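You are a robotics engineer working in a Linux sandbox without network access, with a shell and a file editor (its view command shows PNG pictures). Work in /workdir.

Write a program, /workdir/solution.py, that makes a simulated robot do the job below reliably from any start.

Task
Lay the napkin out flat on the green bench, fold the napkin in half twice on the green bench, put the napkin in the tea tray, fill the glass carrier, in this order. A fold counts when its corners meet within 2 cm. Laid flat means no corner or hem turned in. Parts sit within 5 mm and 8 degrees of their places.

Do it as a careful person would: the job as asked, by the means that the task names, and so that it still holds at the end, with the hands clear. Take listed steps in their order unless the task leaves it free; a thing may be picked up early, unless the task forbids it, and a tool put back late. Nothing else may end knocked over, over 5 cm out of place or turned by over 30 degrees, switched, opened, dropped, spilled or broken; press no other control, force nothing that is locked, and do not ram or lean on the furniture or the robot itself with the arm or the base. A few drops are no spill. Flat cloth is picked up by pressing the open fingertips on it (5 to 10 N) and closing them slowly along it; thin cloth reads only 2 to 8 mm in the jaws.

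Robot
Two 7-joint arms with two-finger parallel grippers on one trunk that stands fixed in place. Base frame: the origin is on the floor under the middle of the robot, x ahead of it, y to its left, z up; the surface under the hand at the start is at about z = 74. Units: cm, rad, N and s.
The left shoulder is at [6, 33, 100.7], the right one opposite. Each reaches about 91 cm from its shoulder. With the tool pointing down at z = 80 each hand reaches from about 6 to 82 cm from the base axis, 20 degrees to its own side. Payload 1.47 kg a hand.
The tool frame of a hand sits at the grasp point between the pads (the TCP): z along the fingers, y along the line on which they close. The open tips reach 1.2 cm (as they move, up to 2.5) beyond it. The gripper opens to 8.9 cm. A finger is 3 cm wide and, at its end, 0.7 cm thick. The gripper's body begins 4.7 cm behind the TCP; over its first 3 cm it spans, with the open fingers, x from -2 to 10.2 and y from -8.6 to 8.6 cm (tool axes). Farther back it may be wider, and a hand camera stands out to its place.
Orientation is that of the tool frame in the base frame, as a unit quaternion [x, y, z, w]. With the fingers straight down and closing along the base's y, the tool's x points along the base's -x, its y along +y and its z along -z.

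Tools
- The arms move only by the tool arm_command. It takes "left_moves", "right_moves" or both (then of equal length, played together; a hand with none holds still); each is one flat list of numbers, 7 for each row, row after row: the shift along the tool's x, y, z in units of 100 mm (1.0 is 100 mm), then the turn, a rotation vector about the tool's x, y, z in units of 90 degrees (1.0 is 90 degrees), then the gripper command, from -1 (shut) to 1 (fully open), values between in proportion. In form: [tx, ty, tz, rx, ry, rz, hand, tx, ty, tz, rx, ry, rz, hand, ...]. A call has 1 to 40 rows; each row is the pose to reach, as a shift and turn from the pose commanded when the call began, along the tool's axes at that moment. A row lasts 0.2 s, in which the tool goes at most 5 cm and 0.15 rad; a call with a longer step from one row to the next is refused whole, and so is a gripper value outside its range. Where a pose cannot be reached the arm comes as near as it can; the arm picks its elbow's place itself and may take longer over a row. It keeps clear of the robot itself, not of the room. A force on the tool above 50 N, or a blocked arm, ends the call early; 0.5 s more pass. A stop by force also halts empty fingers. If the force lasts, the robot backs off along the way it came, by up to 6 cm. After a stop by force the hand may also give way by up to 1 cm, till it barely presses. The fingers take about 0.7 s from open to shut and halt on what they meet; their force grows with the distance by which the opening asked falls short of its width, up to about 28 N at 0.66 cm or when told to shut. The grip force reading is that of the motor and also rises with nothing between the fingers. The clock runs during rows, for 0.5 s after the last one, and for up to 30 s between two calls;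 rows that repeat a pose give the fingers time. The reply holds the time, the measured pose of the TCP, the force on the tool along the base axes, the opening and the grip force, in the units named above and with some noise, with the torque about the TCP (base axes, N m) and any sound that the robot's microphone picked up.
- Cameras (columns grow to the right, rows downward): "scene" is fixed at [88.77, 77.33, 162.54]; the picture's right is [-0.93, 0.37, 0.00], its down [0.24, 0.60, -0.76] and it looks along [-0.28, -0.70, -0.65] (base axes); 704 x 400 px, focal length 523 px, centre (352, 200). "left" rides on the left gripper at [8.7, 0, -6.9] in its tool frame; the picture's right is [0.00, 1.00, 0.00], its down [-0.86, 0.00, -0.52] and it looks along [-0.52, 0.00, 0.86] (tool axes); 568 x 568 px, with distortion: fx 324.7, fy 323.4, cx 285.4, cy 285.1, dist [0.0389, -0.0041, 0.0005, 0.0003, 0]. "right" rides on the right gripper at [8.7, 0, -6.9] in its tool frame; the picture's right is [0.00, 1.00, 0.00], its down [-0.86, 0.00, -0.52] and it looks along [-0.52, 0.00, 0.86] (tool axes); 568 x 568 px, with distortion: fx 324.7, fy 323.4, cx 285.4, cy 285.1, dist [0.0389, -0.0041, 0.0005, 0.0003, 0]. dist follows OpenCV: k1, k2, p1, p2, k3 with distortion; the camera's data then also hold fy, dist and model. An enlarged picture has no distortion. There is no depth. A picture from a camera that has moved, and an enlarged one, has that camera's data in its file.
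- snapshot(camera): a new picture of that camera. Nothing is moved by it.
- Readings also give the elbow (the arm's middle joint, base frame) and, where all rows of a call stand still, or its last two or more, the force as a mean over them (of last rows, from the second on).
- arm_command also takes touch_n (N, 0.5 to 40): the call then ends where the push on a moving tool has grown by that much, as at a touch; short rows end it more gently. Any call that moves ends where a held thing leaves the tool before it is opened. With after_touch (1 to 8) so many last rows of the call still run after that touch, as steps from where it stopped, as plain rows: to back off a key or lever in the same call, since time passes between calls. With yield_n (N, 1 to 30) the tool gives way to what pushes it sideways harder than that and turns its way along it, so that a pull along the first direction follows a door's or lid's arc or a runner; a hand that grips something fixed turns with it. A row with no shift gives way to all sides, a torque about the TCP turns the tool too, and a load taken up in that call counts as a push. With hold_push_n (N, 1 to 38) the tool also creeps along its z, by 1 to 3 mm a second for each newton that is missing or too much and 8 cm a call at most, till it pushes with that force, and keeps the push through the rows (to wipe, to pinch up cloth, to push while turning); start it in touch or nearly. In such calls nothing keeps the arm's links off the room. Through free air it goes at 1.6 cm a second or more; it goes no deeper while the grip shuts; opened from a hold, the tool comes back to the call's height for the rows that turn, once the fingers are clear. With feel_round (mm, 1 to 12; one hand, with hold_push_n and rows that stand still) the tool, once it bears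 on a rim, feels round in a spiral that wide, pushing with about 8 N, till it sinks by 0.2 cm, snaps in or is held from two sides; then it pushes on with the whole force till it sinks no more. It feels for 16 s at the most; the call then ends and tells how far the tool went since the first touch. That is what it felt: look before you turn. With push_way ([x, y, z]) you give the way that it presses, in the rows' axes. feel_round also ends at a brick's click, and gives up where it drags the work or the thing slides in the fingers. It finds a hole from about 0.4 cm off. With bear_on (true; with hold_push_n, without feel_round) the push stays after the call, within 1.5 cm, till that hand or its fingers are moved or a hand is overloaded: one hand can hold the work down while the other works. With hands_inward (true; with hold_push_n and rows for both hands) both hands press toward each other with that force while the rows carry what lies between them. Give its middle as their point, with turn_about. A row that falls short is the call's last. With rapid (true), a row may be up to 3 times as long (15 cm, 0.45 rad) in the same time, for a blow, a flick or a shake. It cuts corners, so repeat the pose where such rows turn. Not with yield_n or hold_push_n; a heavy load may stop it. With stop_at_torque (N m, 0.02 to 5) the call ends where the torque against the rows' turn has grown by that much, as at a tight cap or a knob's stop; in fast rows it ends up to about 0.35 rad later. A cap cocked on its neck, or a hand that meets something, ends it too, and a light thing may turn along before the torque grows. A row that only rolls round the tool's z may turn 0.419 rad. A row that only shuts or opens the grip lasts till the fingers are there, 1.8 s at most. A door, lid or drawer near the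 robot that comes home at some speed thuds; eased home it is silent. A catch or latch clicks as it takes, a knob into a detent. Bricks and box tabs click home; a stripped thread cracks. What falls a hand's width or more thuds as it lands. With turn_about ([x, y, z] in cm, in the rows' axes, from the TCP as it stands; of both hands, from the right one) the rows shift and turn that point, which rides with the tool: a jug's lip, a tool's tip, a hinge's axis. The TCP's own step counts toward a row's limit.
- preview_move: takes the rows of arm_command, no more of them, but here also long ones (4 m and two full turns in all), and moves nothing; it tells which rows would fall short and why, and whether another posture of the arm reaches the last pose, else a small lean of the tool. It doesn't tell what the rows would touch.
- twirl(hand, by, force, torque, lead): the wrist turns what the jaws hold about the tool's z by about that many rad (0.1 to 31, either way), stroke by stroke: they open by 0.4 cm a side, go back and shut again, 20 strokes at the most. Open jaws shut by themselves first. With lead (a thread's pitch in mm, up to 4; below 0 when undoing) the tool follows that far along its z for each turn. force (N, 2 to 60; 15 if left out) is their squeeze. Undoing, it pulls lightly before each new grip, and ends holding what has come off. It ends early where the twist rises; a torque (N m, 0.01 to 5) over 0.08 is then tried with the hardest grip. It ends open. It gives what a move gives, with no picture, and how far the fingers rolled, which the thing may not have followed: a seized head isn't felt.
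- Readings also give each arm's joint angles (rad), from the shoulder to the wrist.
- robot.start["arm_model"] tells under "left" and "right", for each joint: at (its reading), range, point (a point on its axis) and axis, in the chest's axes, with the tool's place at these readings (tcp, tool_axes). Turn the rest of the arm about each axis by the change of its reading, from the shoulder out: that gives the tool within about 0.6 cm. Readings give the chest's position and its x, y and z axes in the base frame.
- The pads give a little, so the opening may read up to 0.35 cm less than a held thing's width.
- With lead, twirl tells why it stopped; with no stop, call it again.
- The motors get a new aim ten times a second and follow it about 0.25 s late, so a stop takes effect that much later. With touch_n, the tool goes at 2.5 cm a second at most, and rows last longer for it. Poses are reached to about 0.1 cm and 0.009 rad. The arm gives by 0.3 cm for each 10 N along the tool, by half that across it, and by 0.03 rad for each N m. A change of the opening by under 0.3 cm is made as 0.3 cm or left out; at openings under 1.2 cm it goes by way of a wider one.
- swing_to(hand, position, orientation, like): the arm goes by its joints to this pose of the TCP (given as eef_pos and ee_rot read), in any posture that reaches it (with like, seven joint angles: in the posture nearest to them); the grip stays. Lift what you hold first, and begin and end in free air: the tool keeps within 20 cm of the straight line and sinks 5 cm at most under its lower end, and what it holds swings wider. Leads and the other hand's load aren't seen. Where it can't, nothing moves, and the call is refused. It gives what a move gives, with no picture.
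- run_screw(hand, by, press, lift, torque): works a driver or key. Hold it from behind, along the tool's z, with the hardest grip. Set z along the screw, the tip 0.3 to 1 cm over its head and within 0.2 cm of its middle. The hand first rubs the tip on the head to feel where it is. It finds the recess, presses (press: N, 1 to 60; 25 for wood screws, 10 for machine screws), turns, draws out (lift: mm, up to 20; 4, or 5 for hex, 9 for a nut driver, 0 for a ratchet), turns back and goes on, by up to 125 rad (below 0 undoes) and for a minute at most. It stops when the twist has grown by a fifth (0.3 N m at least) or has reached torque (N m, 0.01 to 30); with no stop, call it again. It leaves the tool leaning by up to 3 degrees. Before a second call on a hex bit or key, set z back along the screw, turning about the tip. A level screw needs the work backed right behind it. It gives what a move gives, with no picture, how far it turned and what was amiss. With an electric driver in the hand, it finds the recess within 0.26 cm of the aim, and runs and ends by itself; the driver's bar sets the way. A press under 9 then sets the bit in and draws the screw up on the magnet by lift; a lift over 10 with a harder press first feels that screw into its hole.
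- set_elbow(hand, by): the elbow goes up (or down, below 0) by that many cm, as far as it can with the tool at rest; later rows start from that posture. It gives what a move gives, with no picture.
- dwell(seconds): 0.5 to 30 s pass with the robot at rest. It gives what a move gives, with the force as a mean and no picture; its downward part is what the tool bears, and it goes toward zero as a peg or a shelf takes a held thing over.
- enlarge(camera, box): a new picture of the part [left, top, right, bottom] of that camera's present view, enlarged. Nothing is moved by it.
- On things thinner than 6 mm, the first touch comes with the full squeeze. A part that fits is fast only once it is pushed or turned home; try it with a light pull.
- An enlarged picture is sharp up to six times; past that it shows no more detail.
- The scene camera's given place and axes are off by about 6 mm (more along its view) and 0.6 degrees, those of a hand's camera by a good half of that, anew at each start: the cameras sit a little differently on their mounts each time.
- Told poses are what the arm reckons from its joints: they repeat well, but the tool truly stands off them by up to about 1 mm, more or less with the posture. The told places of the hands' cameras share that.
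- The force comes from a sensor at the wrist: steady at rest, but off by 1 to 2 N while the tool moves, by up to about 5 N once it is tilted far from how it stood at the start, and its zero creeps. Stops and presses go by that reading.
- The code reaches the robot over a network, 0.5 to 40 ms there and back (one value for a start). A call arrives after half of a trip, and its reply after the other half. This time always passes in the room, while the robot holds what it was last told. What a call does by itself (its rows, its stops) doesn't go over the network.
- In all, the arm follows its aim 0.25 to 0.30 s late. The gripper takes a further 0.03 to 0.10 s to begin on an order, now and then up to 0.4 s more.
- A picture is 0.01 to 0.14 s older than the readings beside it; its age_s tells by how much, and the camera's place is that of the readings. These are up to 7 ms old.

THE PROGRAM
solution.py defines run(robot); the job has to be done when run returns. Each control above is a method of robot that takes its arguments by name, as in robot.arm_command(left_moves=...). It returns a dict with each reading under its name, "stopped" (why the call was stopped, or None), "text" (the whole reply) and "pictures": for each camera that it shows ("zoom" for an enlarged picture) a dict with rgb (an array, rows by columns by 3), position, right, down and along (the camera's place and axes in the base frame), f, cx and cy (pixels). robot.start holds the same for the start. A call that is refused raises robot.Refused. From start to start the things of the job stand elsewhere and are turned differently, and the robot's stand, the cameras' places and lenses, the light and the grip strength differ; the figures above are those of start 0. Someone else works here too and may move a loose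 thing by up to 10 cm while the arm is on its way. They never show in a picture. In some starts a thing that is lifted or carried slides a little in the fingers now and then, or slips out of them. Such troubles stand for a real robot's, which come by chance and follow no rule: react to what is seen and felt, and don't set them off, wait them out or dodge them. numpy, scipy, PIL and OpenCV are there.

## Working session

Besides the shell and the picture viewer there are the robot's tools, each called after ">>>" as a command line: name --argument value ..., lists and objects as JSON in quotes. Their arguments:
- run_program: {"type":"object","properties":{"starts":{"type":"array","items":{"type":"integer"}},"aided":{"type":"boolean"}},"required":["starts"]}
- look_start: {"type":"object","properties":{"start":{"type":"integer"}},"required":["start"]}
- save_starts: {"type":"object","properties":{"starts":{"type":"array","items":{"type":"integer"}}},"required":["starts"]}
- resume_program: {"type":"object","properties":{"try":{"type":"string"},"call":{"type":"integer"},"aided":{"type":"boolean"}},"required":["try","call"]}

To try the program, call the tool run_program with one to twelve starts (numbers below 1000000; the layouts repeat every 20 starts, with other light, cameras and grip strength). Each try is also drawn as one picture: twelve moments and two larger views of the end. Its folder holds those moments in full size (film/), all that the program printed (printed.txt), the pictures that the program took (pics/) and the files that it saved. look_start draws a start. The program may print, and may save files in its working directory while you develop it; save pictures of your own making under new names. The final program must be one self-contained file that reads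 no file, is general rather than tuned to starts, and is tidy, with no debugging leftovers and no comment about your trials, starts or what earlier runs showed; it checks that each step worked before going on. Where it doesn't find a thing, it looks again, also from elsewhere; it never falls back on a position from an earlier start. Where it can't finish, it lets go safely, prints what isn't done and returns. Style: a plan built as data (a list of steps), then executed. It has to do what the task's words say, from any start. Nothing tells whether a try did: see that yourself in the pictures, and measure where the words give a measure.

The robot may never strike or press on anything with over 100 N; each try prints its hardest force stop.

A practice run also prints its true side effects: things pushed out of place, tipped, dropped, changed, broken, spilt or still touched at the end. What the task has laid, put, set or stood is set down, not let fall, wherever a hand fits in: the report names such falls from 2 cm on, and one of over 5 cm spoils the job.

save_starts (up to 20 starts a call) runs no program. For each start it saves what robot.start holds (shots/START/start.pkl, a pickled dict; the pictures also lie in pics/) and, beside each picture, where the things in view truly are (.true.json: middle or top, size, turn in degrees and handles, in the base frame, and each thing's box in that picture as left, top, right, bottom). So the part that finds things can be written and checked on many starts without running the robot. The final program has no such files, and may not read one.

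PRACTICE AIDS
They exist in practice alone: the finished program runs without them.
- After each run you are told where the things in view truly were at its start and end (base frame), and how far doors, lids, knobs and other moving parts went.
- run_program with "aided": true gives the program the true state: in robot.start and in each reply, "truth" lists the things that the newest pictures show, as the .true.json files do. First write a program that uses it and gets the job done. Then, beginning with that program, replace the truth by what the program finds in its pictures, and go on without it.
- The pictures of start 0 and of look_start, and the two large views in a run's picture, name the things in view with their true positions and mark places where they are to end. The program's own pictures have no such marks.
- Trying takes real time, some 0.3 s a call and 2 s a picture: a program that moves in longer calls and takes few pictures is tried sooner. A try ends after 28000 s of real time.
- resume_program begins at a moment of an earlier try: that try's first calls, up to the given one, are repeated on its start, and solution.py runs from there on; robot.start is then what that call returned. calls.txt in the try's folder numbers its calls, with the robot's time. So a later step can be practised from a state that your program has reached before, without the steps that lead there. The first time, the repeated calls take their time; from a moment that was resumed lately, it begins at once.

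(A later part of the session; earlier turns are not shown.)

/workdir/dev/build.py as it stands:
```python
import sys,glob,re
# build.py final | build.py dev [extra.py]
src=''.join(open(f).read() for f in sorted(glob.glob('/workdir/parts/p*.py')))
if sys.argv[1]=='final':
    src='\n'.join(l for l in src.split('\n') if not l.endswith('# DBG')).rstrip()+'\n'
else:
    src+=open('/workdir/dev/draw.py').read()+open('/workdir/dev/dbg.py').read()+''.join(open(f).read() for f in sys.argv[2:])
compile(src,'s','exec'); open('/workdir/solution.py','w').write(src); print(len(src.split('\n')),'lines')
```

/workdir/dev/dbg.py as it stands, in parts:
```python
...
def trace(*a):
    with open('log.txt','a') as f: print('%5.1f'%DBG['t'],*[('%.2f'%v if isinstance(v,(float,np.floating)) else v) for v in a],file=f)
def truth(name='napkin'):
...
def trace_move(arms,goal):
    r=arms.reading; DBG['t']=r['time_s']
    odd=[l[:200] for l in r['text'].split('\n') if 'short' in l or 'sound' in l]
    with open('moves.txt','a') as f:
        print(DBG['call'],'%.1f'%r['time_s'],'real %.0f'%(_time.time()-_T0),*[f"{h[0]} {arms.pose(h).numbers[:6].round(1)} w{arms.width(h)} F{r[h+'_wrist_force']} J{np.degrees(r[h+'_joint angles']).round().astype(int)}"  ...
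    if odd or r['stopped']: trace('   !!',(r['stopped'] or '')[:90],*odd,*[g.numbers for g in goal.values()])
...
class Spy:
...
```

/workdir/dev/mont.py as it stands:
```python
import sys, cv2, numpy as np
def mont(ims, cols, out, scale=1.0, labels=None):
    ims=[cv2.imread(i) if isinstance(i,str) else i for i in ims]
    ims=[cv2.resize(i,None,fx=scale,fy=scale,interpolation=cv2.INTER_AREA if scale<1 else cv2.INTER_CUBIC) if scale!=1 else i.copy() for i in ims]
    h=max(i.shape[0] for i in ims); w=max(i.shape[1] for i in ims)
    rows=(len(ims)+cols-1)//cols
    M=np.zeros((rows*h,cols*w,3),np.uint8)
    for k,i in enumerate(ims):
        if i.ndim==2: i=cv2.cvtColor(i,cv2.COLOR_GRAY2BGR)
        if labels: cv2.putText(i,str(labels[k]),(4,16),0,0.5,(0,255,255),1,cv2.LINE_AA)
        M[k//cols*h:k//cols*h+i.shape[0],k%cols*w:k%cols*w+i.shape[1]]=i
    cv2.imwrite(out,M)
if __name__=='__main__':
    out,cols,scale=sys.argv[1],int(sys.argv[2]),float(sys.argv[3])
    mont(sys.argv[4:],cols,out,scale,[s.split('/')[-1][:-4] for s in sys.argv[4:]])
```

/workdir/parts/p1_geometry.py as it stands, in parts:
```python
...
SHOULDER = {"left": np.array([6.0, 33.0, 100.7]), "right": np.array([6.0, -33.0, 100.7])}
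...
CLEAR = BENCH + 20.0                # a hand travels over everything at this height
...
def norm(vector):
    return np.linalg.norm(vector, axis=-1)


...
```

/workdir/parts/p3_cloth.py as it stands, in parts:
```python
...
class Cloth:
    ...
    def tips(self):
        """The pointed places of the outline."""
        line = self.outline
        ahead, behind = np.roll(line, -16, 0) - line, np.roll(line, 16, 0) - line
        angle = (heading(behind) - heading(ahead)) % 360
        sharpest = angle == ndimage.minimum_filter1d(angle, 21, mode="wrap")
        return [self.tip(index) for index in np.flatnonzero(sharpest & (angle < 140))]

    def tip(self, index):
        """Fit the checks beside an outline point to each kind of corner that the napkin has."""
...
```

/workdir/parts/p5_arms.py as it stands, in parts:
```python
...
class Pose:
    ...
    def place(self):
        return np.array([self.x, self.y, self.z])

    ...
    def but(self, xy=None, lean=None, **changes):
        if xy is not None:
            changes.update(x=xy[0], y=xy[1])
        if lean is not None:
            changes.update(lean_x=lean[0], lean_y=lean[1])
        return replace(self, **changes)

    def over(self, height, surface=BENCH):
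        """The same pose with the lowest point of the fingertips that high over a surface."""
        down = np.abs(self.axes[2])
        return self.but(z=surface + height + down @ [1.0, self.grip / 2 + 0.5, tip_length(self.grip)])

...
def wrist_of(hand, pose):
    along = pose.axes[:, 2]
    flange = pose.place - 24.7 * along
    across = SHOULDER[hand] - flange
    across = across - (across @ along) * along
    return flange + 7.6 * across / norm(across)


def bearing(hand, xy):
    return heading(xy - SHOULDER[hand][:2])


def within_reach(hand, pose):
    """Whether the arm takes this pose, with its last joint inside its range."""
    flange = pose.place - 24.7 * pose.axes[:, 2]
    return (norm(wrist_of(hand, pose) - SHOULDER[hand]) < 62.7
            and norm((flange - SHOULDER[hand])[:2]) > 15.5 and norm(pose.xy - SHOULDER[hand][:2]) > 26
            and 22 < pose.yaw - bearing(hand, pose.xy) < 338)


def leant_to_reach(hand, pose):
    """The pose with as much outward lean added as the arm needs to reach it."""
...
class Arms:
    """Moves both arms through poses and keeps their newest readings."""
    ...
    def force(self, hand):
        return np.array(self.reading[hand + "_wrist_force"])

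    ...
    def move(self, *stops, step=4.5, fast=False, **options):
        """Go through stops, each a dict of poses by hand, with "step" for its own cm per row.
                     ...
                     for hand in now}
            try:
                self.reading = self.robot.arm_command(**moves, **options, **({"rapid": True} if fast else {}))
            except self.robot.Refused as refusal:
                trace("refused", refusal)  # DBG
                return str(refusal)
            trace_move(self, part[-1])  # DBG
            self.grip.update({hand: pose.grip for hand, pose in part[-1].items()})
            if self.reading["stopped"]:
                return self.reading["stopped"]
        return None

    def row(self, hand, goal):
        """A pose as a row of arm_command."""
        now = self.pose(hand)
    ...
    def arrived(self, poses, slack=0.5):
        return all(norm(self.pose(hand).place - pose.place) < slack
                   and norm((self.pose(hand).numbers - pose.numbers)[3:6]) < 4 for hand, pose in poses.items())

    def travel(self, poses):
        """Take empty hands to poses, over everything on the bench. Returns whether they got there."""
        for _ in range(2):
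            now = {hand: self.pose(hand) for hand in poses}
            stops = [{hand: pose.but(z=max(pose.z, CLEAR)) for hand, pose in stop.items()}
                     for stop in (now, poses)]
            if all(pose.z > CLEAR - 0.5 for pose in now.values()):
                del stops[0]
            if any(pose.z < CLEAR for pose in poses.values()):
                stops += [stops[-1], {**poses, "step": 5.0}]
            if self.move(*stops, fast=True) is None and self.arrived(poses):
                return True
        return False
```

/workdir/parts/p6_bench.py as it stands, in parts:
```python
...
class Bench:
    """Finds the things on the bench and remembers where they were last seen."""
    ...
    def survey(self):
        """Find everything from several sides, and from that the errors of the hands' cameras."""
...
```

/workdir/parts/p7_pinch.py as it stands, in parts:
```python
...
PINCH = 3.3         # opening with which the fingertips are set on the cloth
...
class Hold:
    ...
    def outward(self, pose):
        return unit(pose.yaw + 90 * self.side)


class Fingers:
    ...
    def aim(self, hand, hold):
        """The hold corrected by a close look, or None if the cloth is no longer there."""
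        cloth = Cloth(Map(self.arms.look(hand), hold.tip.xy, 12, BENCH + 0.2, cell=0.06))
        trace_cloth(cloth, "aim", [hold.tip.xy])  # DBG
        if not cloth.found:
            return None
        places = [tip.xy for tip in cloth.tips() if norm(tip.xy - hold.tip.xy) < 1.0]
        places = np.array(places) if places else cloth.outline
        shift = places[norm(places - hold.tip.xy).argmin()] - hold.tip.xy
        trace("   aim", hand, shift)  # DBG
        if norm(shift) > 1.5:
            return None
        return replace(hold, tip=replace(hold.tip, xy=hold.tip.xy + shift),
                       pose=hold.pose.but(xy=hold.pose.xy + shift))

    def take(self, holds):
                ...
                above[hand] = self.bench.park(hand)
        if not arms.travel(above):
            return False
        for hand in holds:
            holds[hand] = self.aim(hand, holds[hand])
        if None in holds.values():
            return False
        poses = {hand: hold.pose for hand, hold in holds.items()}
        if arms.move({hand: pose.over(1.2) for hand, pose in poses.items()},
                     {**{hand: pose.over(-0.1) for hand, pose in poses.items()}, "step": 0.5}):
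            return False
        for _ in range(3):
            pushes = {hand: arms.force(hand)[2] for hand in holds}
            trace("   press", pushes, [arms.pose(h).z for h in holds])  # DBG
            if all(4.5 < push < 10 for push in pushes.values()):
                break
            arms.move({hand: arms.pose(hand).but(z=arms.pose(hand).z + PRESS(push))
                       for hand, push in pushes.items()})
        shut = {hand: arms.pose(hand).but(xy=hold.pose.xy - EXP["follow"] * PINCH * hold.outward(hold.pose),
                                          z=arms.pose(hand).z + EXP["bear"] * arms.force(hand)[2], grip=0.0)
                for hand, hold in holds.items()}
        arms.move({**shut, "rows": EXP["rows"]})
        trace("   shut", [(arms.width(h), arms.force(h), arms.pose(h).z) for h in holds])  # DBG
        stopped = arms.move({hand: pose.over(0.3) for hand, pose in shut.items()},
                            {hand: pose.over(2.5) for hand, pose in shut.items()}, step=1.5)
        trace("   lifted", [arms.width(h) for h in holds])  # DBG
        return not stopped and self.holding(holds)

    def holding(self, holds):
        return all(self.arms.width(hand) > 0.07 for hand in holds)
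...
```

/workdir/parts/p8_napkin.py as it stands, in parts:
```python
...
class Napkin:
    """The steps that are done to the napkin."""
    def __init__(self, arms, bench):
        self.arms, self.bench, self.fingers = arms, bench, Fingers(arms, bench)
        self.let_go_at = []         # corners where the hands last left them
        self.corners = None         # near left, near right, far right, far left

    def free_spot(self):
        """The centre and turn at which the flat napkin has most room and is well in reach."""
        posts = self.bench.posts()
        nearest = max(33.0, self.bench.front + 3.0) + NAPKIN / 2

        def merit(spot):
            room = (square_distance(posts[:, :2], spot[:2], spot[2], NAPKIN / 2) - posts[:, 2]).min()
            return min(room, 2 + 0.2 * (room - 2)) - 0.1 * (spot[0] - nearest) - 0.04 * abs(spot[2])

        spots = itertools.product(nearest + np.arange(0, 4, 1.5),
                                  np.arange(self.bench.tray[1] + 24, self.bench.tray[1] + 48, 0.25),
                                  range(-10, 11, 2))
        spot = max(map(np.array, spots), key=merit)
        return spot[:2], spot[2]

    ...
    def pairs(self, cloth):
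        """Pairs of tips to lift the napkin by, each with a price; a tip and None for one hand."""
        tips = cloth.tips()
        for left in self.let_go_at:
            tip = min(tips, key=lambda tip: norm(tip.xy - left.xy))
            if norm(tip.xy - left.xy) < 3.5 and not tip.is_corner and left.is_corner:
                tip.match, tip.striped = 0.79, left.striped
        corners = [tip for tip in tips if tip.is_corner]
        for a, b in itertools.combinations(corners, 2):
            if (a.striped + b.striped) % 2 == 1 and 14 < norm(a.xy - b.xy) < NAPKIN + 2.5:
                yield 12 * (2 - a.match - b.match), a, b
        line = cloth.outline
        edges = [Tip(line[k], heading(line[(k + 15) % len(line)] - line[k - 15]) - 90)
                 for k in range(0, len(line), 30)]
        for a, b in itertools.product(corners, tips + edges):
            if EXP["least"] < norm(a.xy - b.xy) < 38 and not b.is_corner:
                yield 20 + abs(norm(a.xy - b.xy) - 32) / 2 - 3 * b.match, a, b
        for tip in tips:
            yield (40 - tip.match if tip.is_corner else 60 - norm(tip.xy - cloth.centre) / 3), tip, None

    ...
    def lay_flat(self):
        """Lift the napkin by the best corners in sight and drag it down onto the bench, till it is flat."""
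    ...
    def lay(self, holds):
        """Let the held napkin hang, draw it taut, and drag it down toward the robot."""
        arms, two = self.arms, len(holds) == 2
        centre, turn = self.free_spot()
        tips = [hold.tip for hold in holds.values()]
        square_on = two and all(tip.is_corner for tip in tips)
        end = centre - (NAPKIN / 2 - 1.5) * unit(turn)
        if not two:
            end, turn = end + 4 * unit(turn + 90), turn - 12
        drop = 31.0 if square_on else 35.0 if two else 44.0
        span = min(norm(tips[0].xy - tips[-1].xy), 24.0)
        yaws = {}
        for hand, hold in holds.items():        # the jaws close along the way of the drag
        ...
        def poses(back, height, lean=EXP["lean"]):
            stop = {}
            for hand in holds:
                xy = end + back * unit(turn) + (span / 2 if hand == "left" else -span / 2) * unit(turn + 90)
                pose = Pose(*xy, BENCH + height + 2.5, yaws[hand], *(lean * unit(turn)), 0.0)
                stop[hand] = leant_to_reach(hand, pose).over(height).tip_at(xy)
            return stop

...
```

>>> run_program --starts '[0,1,2,3]'

```text
start 0: the program ran to its end; ended at 40 s after 17 calls; force stops 0; side effects: none; picture: runs/012_start0/film.png
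truly, at the start (base frame, cm): napkin middle [52.0, -20.0, 76.1], its own corners [[53.4, -18.5, 74.1], [42.5, -25.2, 74.6], [46.4, -17.5, 75.2], [53.2, -22.6, 78.9]], 17% lying open; green bench top [69.8, -19.8, 74.0], turned -90.0 degrees; tea tray top [52.7, -52.9, 74.4], turned -117.0 degrees; glass carrier middle [59.7, 10.3, 80.7], turned -94.0 degrees; chai glass middle [37.0, 4.2, 78.0], turned -87.0 degrees; chai glass middle [38.1, 15.0, 78.0], turned -108.0 degrees; chai glass middle [46.2, 1.4, 78.0], turned -57.0 degrees; chai glass middle [46.2, 10.1, 78.0], turned -86.0 degrees; tea tray middle [52.7, -52.9, 75.1], turned -117.0 degrees
truly, at the end (base frame, cm): napkin middle [52.0, -20.0, 76.1], its own corners [[53.4, -18.5, 74.1], [42.5, -25.2, 74.6], [46.4, -17.5, 75.2], [53.2, -22.6, 78.9]], 17% lying open; green bench top [69.8, -19.8, 74.0], turned -90.0 degrees; tea tray top [52.7, -52.9, 74.4], turned -117.0 degrees; glass carrier middle [59.7, 10.3, 80.7], turned -94.0 degrees; chai glass middle [37.0, 4.2, 78.0], turned -87.0 degrees; chai glass middle [38.1, 15.0, 78.0], turned -108.0 degrees; chai glass middle [46.2, 1.4, 78.0], turned -57.0 degrees; chai glass middle [46.2, 10.1, 78.0], turned -86.0 degrees; tea tray middle [52.7, -52.9, 75.1], turned -117.0 degrees

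start 1: the program ran to its end; ended at 50 s after 19 calls; force stops 0; side effects: none; picture: runs/012_start1/film.png
truly, at the start (base frame, cm): napkin middle [52.0, -15.0, 76.1], its own corners [[53.4, -13.5, 74.1], [42.5, -20.2, 74.6], [46.4, -12.5, 75.2], [53.2, -17.6, 78.9]], 17% lying open; green bench top [69.8, -14.8, 74.0], turned -90.0 degrees; tea tray top [53.5, -45.5, 74.4], turned -85.0 degrees; glass carrier middle [61.2, 14.4, 80.7], turned -88.0 degrees; chai glass middle [36.7, 6.4, 78.0], turned -109.0 degrees; chai glass middle [37.9, 19.6, 78.0], turned -96.0 degrees; chai glass middle [45.9, 8.9, 78.0], turned -102.0 degrees; chai glass middle [48.3, 19.3, 78.0], turned -81.0 degrees; tea tray middle [53.5, -45.5, 75.1], turned -85.0 degrees
truly, at the end (base frame, cm): napkin middle [52.0, -15.0, 76.1], its own corners [[53.4, -13.5, 74.1], [42.5, -20.2, 74.6], [46.4, -12.5, 75.2], [53.2, -17.6, 78.9]], 17% lying open; green bench top [69.8, -14.8, 74.0], turned -90.0 degrees; tea tray top [53.5, -45.5, 74.4], turned -85.0 degrees; glass carrier middle [61.2, 14.4, 80.7], turned -88.0 degrees; chai glass middle [36.7, 6.4, 78.0], turned -109.0 degrees; chai glass middle [37.9, 19.6, 78.0], turned -96.0 degrees; chai glass middle [45.9, 8.9, 78.0], turned -102.0 degrees; chai glass middle [48.3, 19.3, 78.0], turned -81.0 degrees; tea tray middle [53.5, -45.5, 75.1], turned -85.0 degrees

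start 2: the program ran to its end; ended at 52 s after 19 calls; force stops 0; side effects: none; picture: runs/012_start2/film.png
truly, at the start (base frame, cm): napkin middle [47.0, -15.0, 76.1], its own corners [[48.4, -13.5, 74.1], [37.5, -20.2, 74.6], [41.4, -12.5, 75.2], [48.2, -17.6, 78.9]], 17% lying open; green bench top [64.8, -14.8, 74.0], turned -90.0 degrees; tea tray top [45.1, -46.6, 74.4], turned -67.0 degrees; glass carrier middle [56.8, 14.6, 80.7], turned -85.0 degrees; chai glass middle [32.3, 6.2, 78.0], turned -96.0 degrees; chai glass middle [34.0, 17.1, 78.0], turned -95.0 degrees; chai glass middle [43.5, 7.2, 78.0], turned -101.0 degrees; chai glass middle [43.8, 18.7, 78.0], turned -74.0 degrees; tea tray middle [45.1, -46.6, 75.1], turned -67.0 degrees
truly, at the end (base frame, cm): napkin middle [47.0, -15.0, 76.1], its own corners [[48.4, -13.5, 74.1], [37.5, -20.2, 74.6], [41.4, -12.5, 75.2], [48.2, -17.6, 78.9]], 17% lying open; green bench top [64.8, -14.8, 74.0], turned -90.0 degrees; tea tray top [45.1, -46.6, 74.4], turned -67.0 degrees; glass carrier middle [56.8, 14.6, 80.7], turned -85.0 degrees; chai glass middle [32.3, 6.2, 78.0], turned -96.0 degrees; chai glass middle [34.0, 17.1, 78.0], turned -95.0 degrees; chai glass middle [43.5, 7.2, 78.0], turned -101.0 degrees; chai glass middle [43.8, 18.7, 78.0], turned -74.0 degrees; tea tray middle [45.1, -46.6, 75.1], turned -67.0 degrees

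start 3: the program ran to its end; ended at 48 s after 19 calls; force stops 0; side effects: none; picture: runs/012_start3/film.png
truly, at the start (base frame, cm): napkin middle [42.0, -20.0, 76.1], its own corners [[43.4, -18.5, 74.1], [32.5, -25.2, 74.6], [36.4, -17.5, 75.2], [43.2, -22.6, 78.9]], 17% lying open; green bench top [59.8, -19.8, 74.0], turned -90.0 degrees; tea tray top [42.1, -53.7, 74.4], turned -85.0 degrees; glass carrier middle [51.9, 7.2, 80.7], turned -85.0 degrees; chai glass middle [28.6, 3.1, 78.0], turned -90.0 degrees; chai glass middle [27.9, 12.5, 78.0], turned -59.0 degrees; chai glass middle [36.8, 4.6, 78.0], turned -101.0 degrees; chai glass middle [39.4, 14.5, 78.0], turned -96.0 degrees; tea tray middle [42.1, -53.7, 75.1], turned -85.0 degrees
truly, at the end (base frame, cm): napkin middle [42.0, -20.0, 76.1], its own corners [[43.4, -18.5, 74.1], [32.5, -25.2, 74.6], [36.4, -17.5, 75.2], [43.2, -22.6, 78.9]], 17% lying open; green bench top [59.8, -19.8, 74.0], turned -90.0 degrees; tea tray top [42.1, -53.7, 74.4], turned -85.0 degrees; glass carrier middle [51.9, 7.2, 80.7], turned -85.0 degrees; chai glass middle [28.6, 3.1, 78.0], turned -90.0 degrees; chai glass middle [27.9, 12.5, 78.0], turned -59.0 degrees; chai glass middle [36.8, 4.6, 78.0], turned -101.0 degrees; chai glass middle [39.4, 14.5, 78.0], turned -96.0 degrees; tea tray middle [42.1, -53.7, 75.1], turned -85.0 degrees
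```

```bash
cd /workdir; for s in 0 1 2 3; do echo == $s; grep -v '!!' runs/012_start$s/log.txt | tr -s ' ' | cut -c1-200; done
```

```text
== 0
 0.0 start l [ 45 11 105 0 0 0] J[ 27 -6 2 110 0 76 -150] sw-0 r [ 43 -31 102 0 0 0] J[-65 -39 53 127 30 81 155] sw39 
 1.6 a l [ 45 10 100 90 0 0] J[ 24 -4 6 116 0 68 -59] sw-1 r [ 45 -30 100 90 0 0] J[-47 -24 45 128 17 71 79] sw20 
 5.1 l [ 60 -3 92 160 0 0] J[33 39 2 70 -1 71 14] sw1 r [ 34 -28 92 200 0 0] J[-14 -38 23 156 16 61 -23] sw15 
 8.8 l [ 50 0 115 90 20 -5] J[ 30 0 10 94 -10 68 -48] sw0 r [ 50 -30 115 90 10 0] J[-50 -20 43 103 15 82 81] sw20 
 10.7 l [ 72 -3 112 90 46 -16] J[ 26 24 5 82 -21 27 -46] sw4 r [ 73 -33 112 90 26 0] J[-35 25 48 76 -24 61 102] sw-24 
 12.2 l [ 52 -3 104 90 20 0] J[ 33 9 10 99 -18 58 -39] sw3 r [ 52 -33 104 90 21 0] J[-48 -26 42 130 25 51 71] sw21 
 14.1 l [34 -3 90 90 20 0] J[ 40 -4 18 137 -25 39 -14] sw-1 r [ 34 -33 90 90 20 0] J[-26 -61 33 174 41 48 62] sw26 
 15.0 l [34 -3 98 90 20 0] J[ 41 -11 17 130 -18 51 -22] sw-4 r [ 34 -33 98 90 20 0] J[-31 -65 25 163 32 63 64] sw29 
 17.2 l [ 38 20 102 90 0 0] J[ 36 -27 -12 133 -5 73 -63] sw7 r [ 52 -10 110 90 0 -16] J[-96 -35 101 74 19 100 100] sw45 
 19.2 l [ 45 10 100 90 0 0] J[ 40 -4 -9 116 -1 68 -59] sw1 r [ 45 -30 100 90 0 0] J[-56 -28 51 127 23 72 74] sw27 
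 22.7 l [ 60 -3 92 160 0 0] J[ 43 39 -14 70 9 72 9] sw-10 r [ 34 -28 92 200 0 0] J[-19 -39 28 156 19 62 -27] sw19 
 26.2 l [ 50 0 115 90 20 -5] J[ 46 0 -6 94 -9 68 -48] sw0 r [ 50 -30 115 90 10 0] J[-58 -23 48 103 19 83 79] sw26 
 28.8 l [ 72 -3 112 90 46 -16] J[ 40 25 -12 82 -8 26 -53] sw-5 r [ 73 -33 112 90 26 0] J[-41 29 58 76 -31 63 106] sw-30 
 31.2 l [ 52 -3 104 90 20 0] J[ 51 9 -10 100 -14 57 -42] sw-1 r [ 52 -33 104 90 20 0] J[-57 -29 49 129 31 54 67] sw26 
 32.9 l [34 -3 90 90 20 0] J[ 58 -3 -1 137 -27 39 -12] sw1 r [ 34 -33 90 90 20 0] J[-31 -63 38 173 47 51 58] sw31 
 33.9 l [34 -3 98 90 20 0] J[ 59 -10 0 130 -22 52 -19] sw0 r [ 34 -33 98 90 20 0] J[-36 -68 29 162 36 66 60] sw35 
 37.0 l [ 38 20 102 90 0 0] J[ 52 -29 -25 133 -12 74 -56] sw15 r [ 52 -10 110 90 0 -16] J[-94 -40 94 74 25 101 96] sw54 
 39.5 l [ 45 10 100 90 0 0] J[ 57 -5 -26 116 -2 69 -58] sw3 r [ 45 -30 100 90 0 0] J[-63 -33 56 127 28 75 70] sw33 
== 1
 0.0 start l [49 21 99 0 0 0] J[ 104 -32 -75 117 -32 75 -139] sw37 r [ 42 -19 105 360 0 0] J[ 83 -29 -49 120 -22 80 -139] sw-29 
 2.3 swing l [ 45 10 100 90 0 0] J[ 34 -5 -3 116 0 68 -59] sw0 
 2.3 time_s: 2.3
left_eef_pos: [45.0, 9.99, 99.97]
left_ee_rot: [0.708, -0.706, 0.001, -0.001]
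left_wrist_force: [-0.1, 0.0, -0.5]
left_torque: [0.0, -0.01, 0.0]
left_gripper_width: 8.87
left_gripper_force: 0.1
left_joint angles: [0.585, -0.079, -0.049, 2.033, -0.005, 1.183, -1.03]
left_elbow: [8.61, 31.
 7.6 swing r [ 45 -30 100 90 0 0] J[ 3 -16 1 128 0 68 94] sw1 
 8.4 a l [ 45 10 100 90 0 0] J[ 34 -5 -3 117 0 68 -59] sw0 r [ 45 -30 100 90 0 0] J[ 3 -16 1 128 1 68 94] sw0 
 11.9 l [ 60 -3 92 160 0 0] J[38 39 -7 69 5 72 11] sw-5 r [ 34 -28 92 200 0 0] J[ 22 -36 -11 156 -8 59 -3] sw-7 
 15.5 l [ 50 0 115 90 20 -5] J[ 39 0 2 94 -10 68 -47] sw0 r [ 50 -30 115 90 10 0] J[ -1 -13 4 104 0 80 93] sw1 
 18.1 l [ 72 -3 112 90 46 -16] J[ 32 24 -3 82 -16 27 -49] sw0 r [ 73 -33 112 90 26 0] J[-2 19 2 77 -1 58 90] sw-1 
 20.4 l [ 52 -3 104 90 20 0] J[ 40 9 2 100 -16 57 -41] sw1 r [ 52 -33 104 90 20 0] J[ -2 -18 2 130 1 48 90] sw1 
 22.2 l [34 -3 90 90 20 0] J[ 47 -4 11 137 -26 39 -13] sw-0 r [ 34 -33 90 90 20 0] J[ -1 -54 1 176 1 39 90] sw1 
 23.9 l [34 -3 98 90 20 0] J[ 52 -10 6 130 -20 52 -20] sw-1 r [ 34 -33 98 90 20 0] J[ -1 -60 1 165 1 55 89] sw1 
 26.9 l [ 38 20 102 90 0 0] J[ 43 -28 -17 133 -8 73 -60] sw10 r [ 52 -10 110 90 0 -16] J[ 5 18 36 75 -23 100 129] sw-15 
 29.4 l [ 45 10 100 90 0 0] J[ 47 -5 -16 116 -1 68 -58] sw2 r [ 45 -30 100 90 0 0] J[-15 -17 17 128 5 68 90] sw6 
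 33.1 l [ 60 -3 92 160 0 0] J[ 47 41 -21 69 14 73 7] sw-16 r [ 34 -28 92 200 0 0] J[ 9 -35 1 156 1 59 -11] sw1 
 37.5 l [ 50 0 115 90 20 -5] J[ 53 -1 -13 94 -10 68 -48] sw0 r [ 50 -30 115 90 10 0] J[-16 -14 17 104 4 80 91] sw6 
 40.0 l [ 72 -3 112 90 46 -16] J[ 44 25 -18 83 -3 26 -56] sw-8 r [ 73 -33 112 90 26 0] J[-13 20 17 76 -8 59 94] sw-7 
 42.6 l [ 52 -3 104 90 20 0] J[ 57 9 -16 100 -13 57 -43] sw-2 r [ 52 -33 104 90 20 0] J[-16 -19 14 131 7 48 85] sw5 
 44.5 l [34 -3 90 90 20 0] J[ 64 -4 -6 136 -27 39 -12] sw1 r [ 34 -33 90 90 20 0] J[ -8 -55 11 176 15 39 80] sw8 
 45.6 l [34 -3 98 90 20 0] J[ 69 -10 -10 129 -24 53 -17] sw2 r [ 34 -33 98 90 20 0] J[-11 -61 9 164 12 56 81] sw10 
 47.8 l [ 38 20 102 90 0 0] J[ 60 -31 -31 133 -16 75 -53] sw20 r [ 52 -10 110 90 0 -16] J[ -6 23 53 74 -29 103 133] sw-24 
 50.4 l [ 45 10 100 90 0 0] J[ 66 -5 -34 116 -3 68 -57] sw4 r [ 45 -30 100 90 0 0] J[-32 -19 32 128 11 69 85] sw13 
== 2
 0.0 start l [ 44 14 104 0 0 0] J[ 42 -10 -14 116 -3 74 -151] sw3 r [ 42 -19 107 360 0 0] J[ 82 -29 -48 117 -21 83 -139] sw-29 
 3.1 swing l [ 45 10 100 90 0 0] J[-66 22 106 116 -22 72 -42] sw26 
 9.2 swing r [ 45 -30 100 90 0 0] J[-104 37 122 127 -31 77 121] sw-38 
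 10.0 a l [ 45 10 100 90 0 0] J[-66 22 106 116 -22 72 -42] sw26 r [ 45 -30 100 90 0 0] J[-104 36 122 126 -31 77 122] sw-38 
 13.5 l [ 60 -3 92 160 0 0] J[ 8 46 44 68 -31 77 29] sw34 r [ 34 -28 92 200 0 0] J[-99 71 124 151 -52 88 37] sw-64 
 17.3 l [ 50 0 115 90 20 -5] J[-41 -1 81 94 -8 68 -49] sw-2 r [ 50 -30 115 90 10 0] J[-102 29 126 102 -28 87 116] sw-35 
 19.8 l [ 72 -3 112 90 46 -16] J[ -7 34 52 79 -57 38 -29] sw32 r [ 73 -33 112 90 26 0] J[-45 33 67 76 -38 65 109] sw-38 
 22.1 l [ 52 -3 104 90 20 0] J[-13 19 65 97 -36 65 -28] sw22 r [ 52 -33 104 90 20 0] J[-116 34 127 128 -37 58 118] sw-33 
 24.6 l [34 -3 90 90 20 0] J[-16 -13 73 138 -8 36 -26] sw-13 r [ 34 -33 90 90 20 0] J[-144 66 138 172 -52 55 126] sw-37 
 25.5 l [34 -3 98 90 20 0] J[ -5 -21 59 130 3 49 -37] sw-21 r [ 34 -33 98 90 20 0] J[-139 71 149 162 -41 69 124] sw-40 
 27.6 l [ 38 20 102 90 0 0] J[ -2 -28 20 133 10 74 -77] sw-12 r [ 52 -10 110 90 0 -16] J[-121 -18 146 75 -4 97 116] sw12 
 30.1 l [ 45 10 100 90 0 0] J[ -1 -5 30 116 3 68 -61] sw-3 r [ 45 -30 100 90 0 0] J[-127 23 138 128 -16 70 109] sw-19 
 33.6 l [ 60 -3 92 160 0 0] J[ 20 41 21 69 -14 73 21] sw16 r [ 34 -28 92 200 0 0] J[-115 54 131 153 -39 73 25] sw-43 
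 37.9 l [ 50 0 115 90 20 -5] J[ 8 0 32 93 -10 68 -47] sw0 r [ 50 -30 115 90 10 0] J[-125 19 139 103 -15 82 106] sw-19 
 40.4 l [ 72 -3 112 90 46 -16] J[ 12 26 23 81 -35 30 -39] sw14 r [ 73 -33 112 90 26 0] J[-144 -25 131 76 24 61 77] sw24 
 42.9 l [ 52 -3 104 90 20 0] J[ 15 10 30 99 -22 58 -37] sw7 r [ 52 -33 104 90 20 0] J[-131 26 137 129 -25 52 108] sw-21 
 45.4 l [34 -3 90 90 20 0] J[ 21 -5 37 137 -23 39 -15] sw-2 r [ 34 -33 90 90 20 0] J[-150 63 143 173 -47 51 122] sw-30 
 46.6 l [34 -3 98 90 20 0] J[ 20 -13 37 130 -12 50 -26] sw-9 r [ 34 -33 98 90 20 0] J[-144 68 151 162 -36 66 121] sw-35 
 49.5 l [ 38 20 102 90 0 0] J[ 17 -26 5 133 2 73 -70] sw-3 r [ 52 -10 110 90 0 -16] J[-120 -18 145 76 -5 97 116] sw12 
 51.9 l [ 45 10 100 90 0 0] J[ 19 -5 11 117 1 68 -61] sw-1 r [ 45 -30 100 90 0 0] J[-127 23 138 128 -16 70 109] sw-19 
== 3
 0.0 start l [ 50 8 109 0 0 0] J[ 8 7 24 89 -3 85 -148] sw4 r [ 42 -27 110 360 0 0] J[ 90 -46 -51 114 -35 98 -136] sw-54 
 3.3 swing l [ 45 10 100 90 0 0] J[ 127 21 -106 116 22 72 -77] sw-25 
 8.2 swing r [ 45 -30 100 90 0 0] J[ 119 31 -126 127 26 74 72] sw31 
 8.9 a l [ 45 10 100 90 0 0] J[ 127 22 -106 116 22 72 -77] sw-25 r [ 45 -30 100 90 0 0] J[ 119 31 -125 127 26 74 72] sw31 
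 12.5 l [ 60 -3 92 160 0 1] J[ 68 55 -63 67 47 84 -8] sw-53 r [ 34 -28 92 200 0 0] J[ 150 44 -143 155 27 65 -34] sw28 
 16.1 l [ 50 0 115 90 20 -5] J[124 21 -98 94 16 69 -65] sw-28 r [ 50 -30 115 90 9 0] J[ 103 34 -124 102 31 89 69] sw43 
 18.6 l [ 72 -3 112 90 46 -16] J[ 72 37 -59 80 40 32 -81] sw-37 r [ 73 -33 112 90 26 0] J[ 46 35 -70 75 42 67 69] sw41 
 21.1 l [ 52 -3 104 90 20 0] J[108 30 -80 100 22 58 -65] sw-35 r [ 52 -33 104 90 20 0] J[ 112 37 -124 128 41 59 60] sw37 
 23.0 l [34 -3 90 90 20 0] J[152 35 -97 136 28 40 -53] sw-37 r [ 34 -33 90 90 20 0] J[ 141 69 -136 172 55 58 52] sw40 
 24.1 l [34 -3 98 90 20 0] J[ 160 37 -110 129 25 53 -54] sw-40 r [ 34 -33 98 90 20 0] J[ 136 72 -147 161 43 71 54] sw43 
 26.3 l [ 38 20 102 90 0 0] J[ 151 36 -140 132 23 78 -90] sw-30 r [ 52 -10 110 90 0 -16] J[ 85 46 -92 73 31 104 92] sw63 
 28.2 l [ 45 10 100 90 0 0] J[ 138 12 -112 116 12 69 -69] sw-14 r [ 45 -30 100 90 0 0] J[ 108 41 -120 126 35 80 64] sw43 
 32.5 l [ 60 -3 92 160 0 0] J[175 -70 -93 66 -70 96 42] sw78 r [ 34 -28 92 200 0 0] J[ 149 44 -142 155 28 65 -34] sw28 
 36.1 l [ 50 0 115 90 20 -5] J[156 -54 -65 88 -71 102 -16] sw73 r [ 50 -30 115 90 10 0] J[ 103 35 -124 102 32 89 68] sw44 
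 38.7 l [ 72 -3 112 90 46 -16] J[ 163 -65 -81 77 -102 69 -23] sw77 r [ 73 -33 112 90 26 0] J[ 47 36 -71 74 42 68 69] sw43 
 41.0 l [ 52 -3 104 90 20 0] J[161 -60 -76 94 -79 97 -11] sw72 r [ 52 -33 104 90 20 0] J[ 111 37 -124 128 41 59 59] sw37 
 42.9 l [34 -3 90 90 20 0] J[155 -64 -76 131 -81 89 19] sw66 r [ 34 -33 90 90 20 0] J[ 141 69 -135 172 56 58 52] sw41 
 44.0 l [34 -3 98 90 20 0] J[155 -61 -67 124 -73 96 14] sw66 r [ 34 -33 98 90 20 0] J[ 136 72 -147 161 43 71 54] sw43 
 46.1 l [ 38 20 102 90 0 0] J[122 -81 -50 127 -57 115 -11] sw91 r [ 52 -10 110 90 0 -16] J[ 85 47 -92 73 32 105 92] sw64 
 48.0 l [ 45 10 100 90 0 0] J[140 -74 -64 110 -65 108 -12] sw87 r [ 45 -30 100 90 0 0] J[ 107 41 -120 126 36 80 63] sw44 
```

```bash
cd /workdir; ls runs/011_start*/d*.jpg | tr '\n' ' '; python3 dev/mont.py viz/a.jpg 4 0.6 runs/011_start0/d0[1-9]*.jpg runs/011_start1/d03* runs/011_start3/d04*  runs/011_start2/d04*
```

```text
runs/011_start0/d01_top.jpg runs/011_start0/d02_aim.jpg runs/011_start0/d03_top.jpg runs/011_start0/d04_aim.jpg runs/011_start0/d05_aim.jpg runs/011_start0/d06_top.jpg runs/011_start0/d07_aim.jpg runs/011_start0/d08_aim.jpg runs/011_start1/d01_top.jpg runs/011_start1/d02_aim.jpg runs/011_start1/d03_top.jpg runs/011_start1/d04_top.jpg runs/011_start1/d05_top.jpg runs/011_start1/d06_top.jpg runs/011_start2/d01_top.jpg runs/011_start2/d02_aim.jpg runs/011_start2/d03_aim.jpg runs/011_start3/d01_top.jpg runs/011_start3/d02_aim.jpg runs/011_start3/d03_aim.jpg runs/011_start3/d04_top.jpg runs/011_start3/d05_aim.jpg runs/011_start3/d06_aim.jpg runs/011_start3/d07_top.jpg runs/011_start3/d08_top.jpg runs/011_start3/d09_top.jpg runs/011_start3/d10_top.jpg runs/011_start6/d01_top.jpg runs/011_start6/d02_aim.jpg runs/011_start6/d03_aim.jpg runs/011_start6/d04_top.jpg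 runs/011_start6/d05_top.jpg runs/011_start6/d06_top.jpg runs/011_start6/d07_top.jpg runs/011_start7/d01_top.jpg runs/011_start7/d02_aim.jpg runs/011_start7/d03_aim.jpg runs/011_start7/d04_top.jpg runs/011_start7/d05_top.jpg runs/011_start7/d06_aim.jpg runs/011_start7/d07_aim.jpg runs/011_start7/d08_top.jpg runs/011_start7/d09_top.jpg runs/011_start7/d10_aim.jpg runs/011_start7/d11_aim.jpg runs/011_start7/d12_top.jpg runs/011_start7/d13_aim.jpg runs/011_start7/d14_aim.jpg runs/011_start7/d15_top.jpg runs/011_start7/d16_top.jpg runs/011_start7/d17_aim.jpg [ WARN:0@0.028] global loadsave.cpp:275 findDecoder imread_('runs/011_start2/d04*'): can't open/read file: check file path/integrity
Traceback (most recent call last):
  File "/workdir/dev/mont.py", line 15, in <module>
    mont(sys.argv[4:],cols,out,scale,[s.split('/')[-1][:-4] for s in sys.argv[4:]])
    ~~~~^^^^^^^^^^^^^^^^^^^^^^^^^^^^^^^^^^^^^^^^^^^^^^^^^^^^^^^^^^^^^^^^^^^^^^^^^^^
  File "/workdir/dev/mont.py", line 4, in mont
    ims=[cv2.resize(i,None,fx=scale,fy=scale,interpolation=cv2.INTER_AREA if scale<1 else cv2.INTER_CUBIC) if scale!=1 else i.copy() for i in ims]
         ~~~~~~~~~~^^^^^^^^^^^^^^^^^^^^^^^^^^^^^^^^^^^^^^^^^^^^^^^^^^^^^^^^^^^^^^^^^^^^^^^^^^^^^^^^^^^^^^^
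cv2.error: OpenCV(4.12.0) /io/opencv/modules/imgproc/src/resize.cpp:4208: error: (-215:Assertion failed) !ssize.empty() in function 'resize'
```

View /workdir/viz/a.jpg

```text
The path /workdir/viz/a.jpg does not exist. Please provide a valid path.
```

```bash
cd /workdir; python3 dev/mont.py viz/a.jpg 4 0.7 runs/011_start0/d0[1235]*.jpg runs/011_start1/d03* runs/011_start3/d04* runs/011_start6/d04* runs/011_start7/d05*
```

```text
(no output)
```

View /workdir/viz/a.jpg

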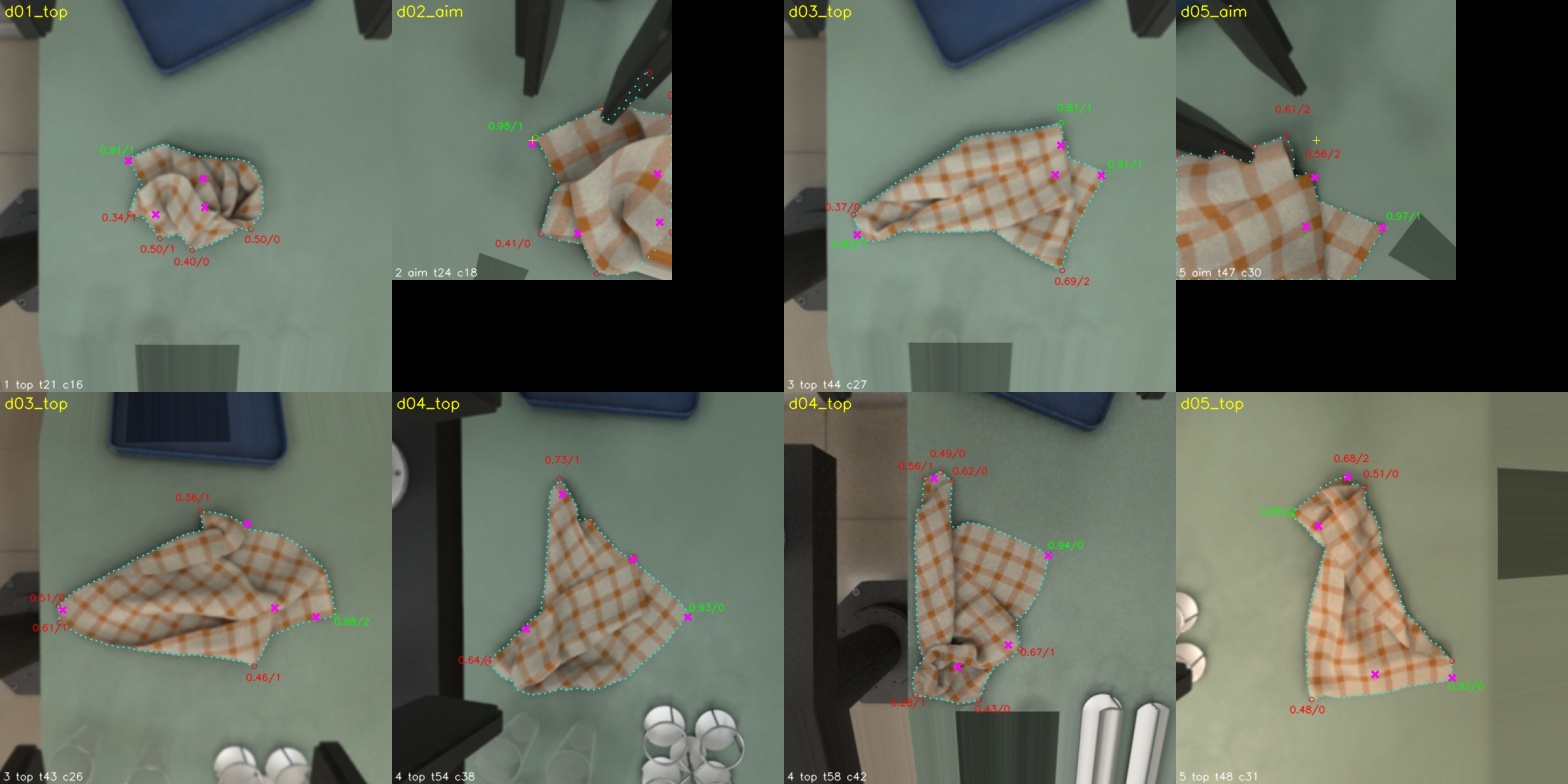

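```bash
cd /workdir; python3 - <<'E'
s=open('parts/p5_arms.py').read()
s=s.replace('''            if self.reading["stopped"]:
                return self.reading["stopped"]
        return None
''','''            if self.reading["stopped"]:
                return self.reading["stopped"]
            if "out of reach" in self.reading["text"]:
                return "out of reach"
        return None
''')
s=s[:s.index('    def travel(self, poses):')]+'''    def untwist(self, hand):
        """Swing an arm whose joints have drifted back to the posture with the elbow straight up."""
        if abs(self.reading[hand + "_joint angles"][2]) < 0.7:
            return
        pose, side = self.pose(hand), 1 if hand == "left" else -1
        way = bearing(hand, pose.xy)
        pose = pose.but(z=max(pose.z, CLEAR + 4), yaw=np.clip(pose.yaw, way + 40, way + 320))
        pose = leant_to_reach(hand, pose)
        like = np.radians([-side * way, 0, 0, 120, 0, 70, side * (pose.yaw - way - 180)])
        try:
            self.reading = self.robot.swing_to(hand=hand, position=pose.place.tolist(), like=like.tolist(),
                                               orientation=Rotation.from_matrix(pose.axes).as_quat().tolist())
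            trace_move(self, {hand: pose})  # DBG
        except self.robot.Refused as refusal:
            trace("refused swing", refusal)  # DBG
            return

    def travel(self, poses):
        """Take empty hands to poses, over everything on the bench. Returns whether they got there."""
        for _ in range(2):
            low = {hand: self.pose(hand) for hand in poses if self.pose(hand).z < CLEAR - 0.5}
            if low:
                self.move({hand: leant_to_reach(hand, pose.but(z=CLEAR)) for hand, pose in low.items()},
                          fast=True)
            for hand in poses:
                self.untwist(hand)
            stops = [poses]
            if any(pose.z < CLEAR for pose in poses.values()):
                high = {hand: leant_to_reach(hand, pose.but(z=max(pose.z, CLEAR)))
                        for hand, pose in poses.items()}
                stops = [high, high, {**poses, "step": 5.0}]
            if self.move(*stops, fast=True) is None and self.arrived(poses):
                return True
        return False

'''
s=s.replace('''    return (norm(wrist_of(hand, pose) - SHOULDER[hand]) < 62.7
            and norm((flange''','''    return (13.5 < norm(wrist_of(hand, pose) - SHOULDER[hand]) < 62.7
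            and norm((flange''')
open('parts/p5_arms.py','w').write(s)

s=open('parts/p7_pinch.py').read()
a=s.index('        places = [tip.xy for tip in cloth.tips() if norm'); b=s.index('        return replace(hold, tip=')
s=s[:a]+'''        tips = [tip for tip in cloth.tips() if norm(tip.xy - hold.tip.xy) < (2.5 if tip.match > 0.9 else 1.0)]
        places = np.array([tip.xy for tip in tips]) if tips else cloth.outline
        shift = places[norm(places - hold.tip.xy).argmin()] - hold.tip.xy
        trace("   aim", hand, shift, [round(t.match, 2) for t in tips])  # DBG
        if norm(shift) > 2.5:
            return None
        if not tips:        # an edge that stands off the bench shows aside
            shift = shift / 2
'''+s[b:]
a=s.index('        if arms.move({hand: pose.over(1.2)'); b=s.index('        trace("   shut"')
s=s[:a]+'''        if arms.move({hand: pose.over(1.2) for hand, pose in poses.items()},
                     {**{hand: pose.over(EXP["first"]) for hand, pose in poses.items()}, "step": 0.5}):
            return False
        trace("   down", [(arms.force(h)[2], arms.pose(h).z) for h in holds])  # DBG
        if EXP["push"]:
            down = {hand: arms.pose(hand) for hand in holds}
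            shut = {hand: pose.but(xy=pose.xy - EXP["follow"] * PINCH * holds[hand].outward(pose), grip=0.0)
                    for hand, pose in down.items()}
            arms.move({**down, "rows": 3}, {**shut, "rows": EXP["rows"]}, hold_push_n=EXP["push"])
        else:
            for _ in range(3):
                pushes = {hand: arms.force(hand)[2] for hand in holds}
                if all(4.5 < push < 10 for push in pushes.values()):
                    break
                arms.move({hand: arms.pose(hand).but(z=arms.pose(hand).z + PRESS(push))
                           for hand, push in pushes.items()})
                trace("   press", [(arms.force(h)[2], arms.pose(h).z) for h in holds])  # DBG
            shut = {hand: arms.pose(hand).but(xy=hold.pose.xy - EXP["follow"] * PINCH * hold.outward(hold.pose), grip=0.0)
                    for hand, hold in holds.items()}
            arms.move({**shut, "rows": EXP["rows"]})
'''+s[b:]
open('parts/p7_pinch.py','w').write(s)

s=open('parts/p8_napkin.py').read()
s=s.replace('''            tip = min(tips, key=lambda tip: norm(tip.xy - left.xy))
''','''            tip = min(tips, key=lambda tip: norm(tip.xy - left.xy) - 2 * tip.is_corner)
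''')
s=s.replace('''        self.corners = None         # near''','''        self.spot = None
        self.corners = None         # near''')
s=s.replace('''        centre, turn = self.free_spot()
        tips''','''        centre, turn = self.spot = self.spot or self.free_spot()
        tips''')
s=s.replace("nearest = max(33.0,","nearest = max(34.0,")
open('parts/p8_napkin.py','w').write(s)

s=open('dev/dbg.py').read()
s=s.replace("    with open('log.txt','a') as f: print('%5.1f'%DBG['t'],*[('%.2f'%v if isinstance(v,(float,np.floating)) else v) for v in a],file=f)",
"""    import re
    line=' '.join(['%.0f'%DBG['t']]+[str(v) for v in a])
    line=re.sub(r'np.float\\d+\\(([^)]*)\\)',r'\\1',line).replace('array(','').replace('])',']').replace("'",'')
    line=re.sub(r'(\\d\\.\\d\\d)\\d+',r'\\1',re.sub(r' +',' ',line)).replace('[ ','[').replace(' ,',',').replace(' ]',']')
    with open('log.txt','a') as f: print(line,file=f)""")
open('dev/dbg.py','w').write(s)
E
cat > dev/x1.py <<'E'
import os
EXP=dict(follow=0.0,rows=1,open=2.5,away=1.5,rise=1.5,lean=20,height=0.4,slack=0.6,least=24,tries=6,push=0,first=-0.2)
def PRESS(push): return float(np.clip((push-7)*0.045,-0.25,0.4))
def run(robot):
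    v=int(os.getcwd().split('start')[-1]); robot=Spy(robot)
    if v%2: EXP.update(follow=0.5,rows=5)
    if v%4>=2: EXP.update(push=6,first=0.1)
    if v%3==1: EXP.update(height=2.0,open=2.0)
    if v%3==2: EXP.update(open=1.5,rise=0.5,away=2.5)
    trace(EXP)
    arms=Arms(robot); bench=Bench(arms); nap=Napkin(arms,bench)
    try:
        bench.survey()
        nap.lay_flat(); trace('FLAT')
    except Failure as e: trace('FAIL',e)
E
python3 dev/build.py dev dev/x1.py
```

```text
1095 lines
```

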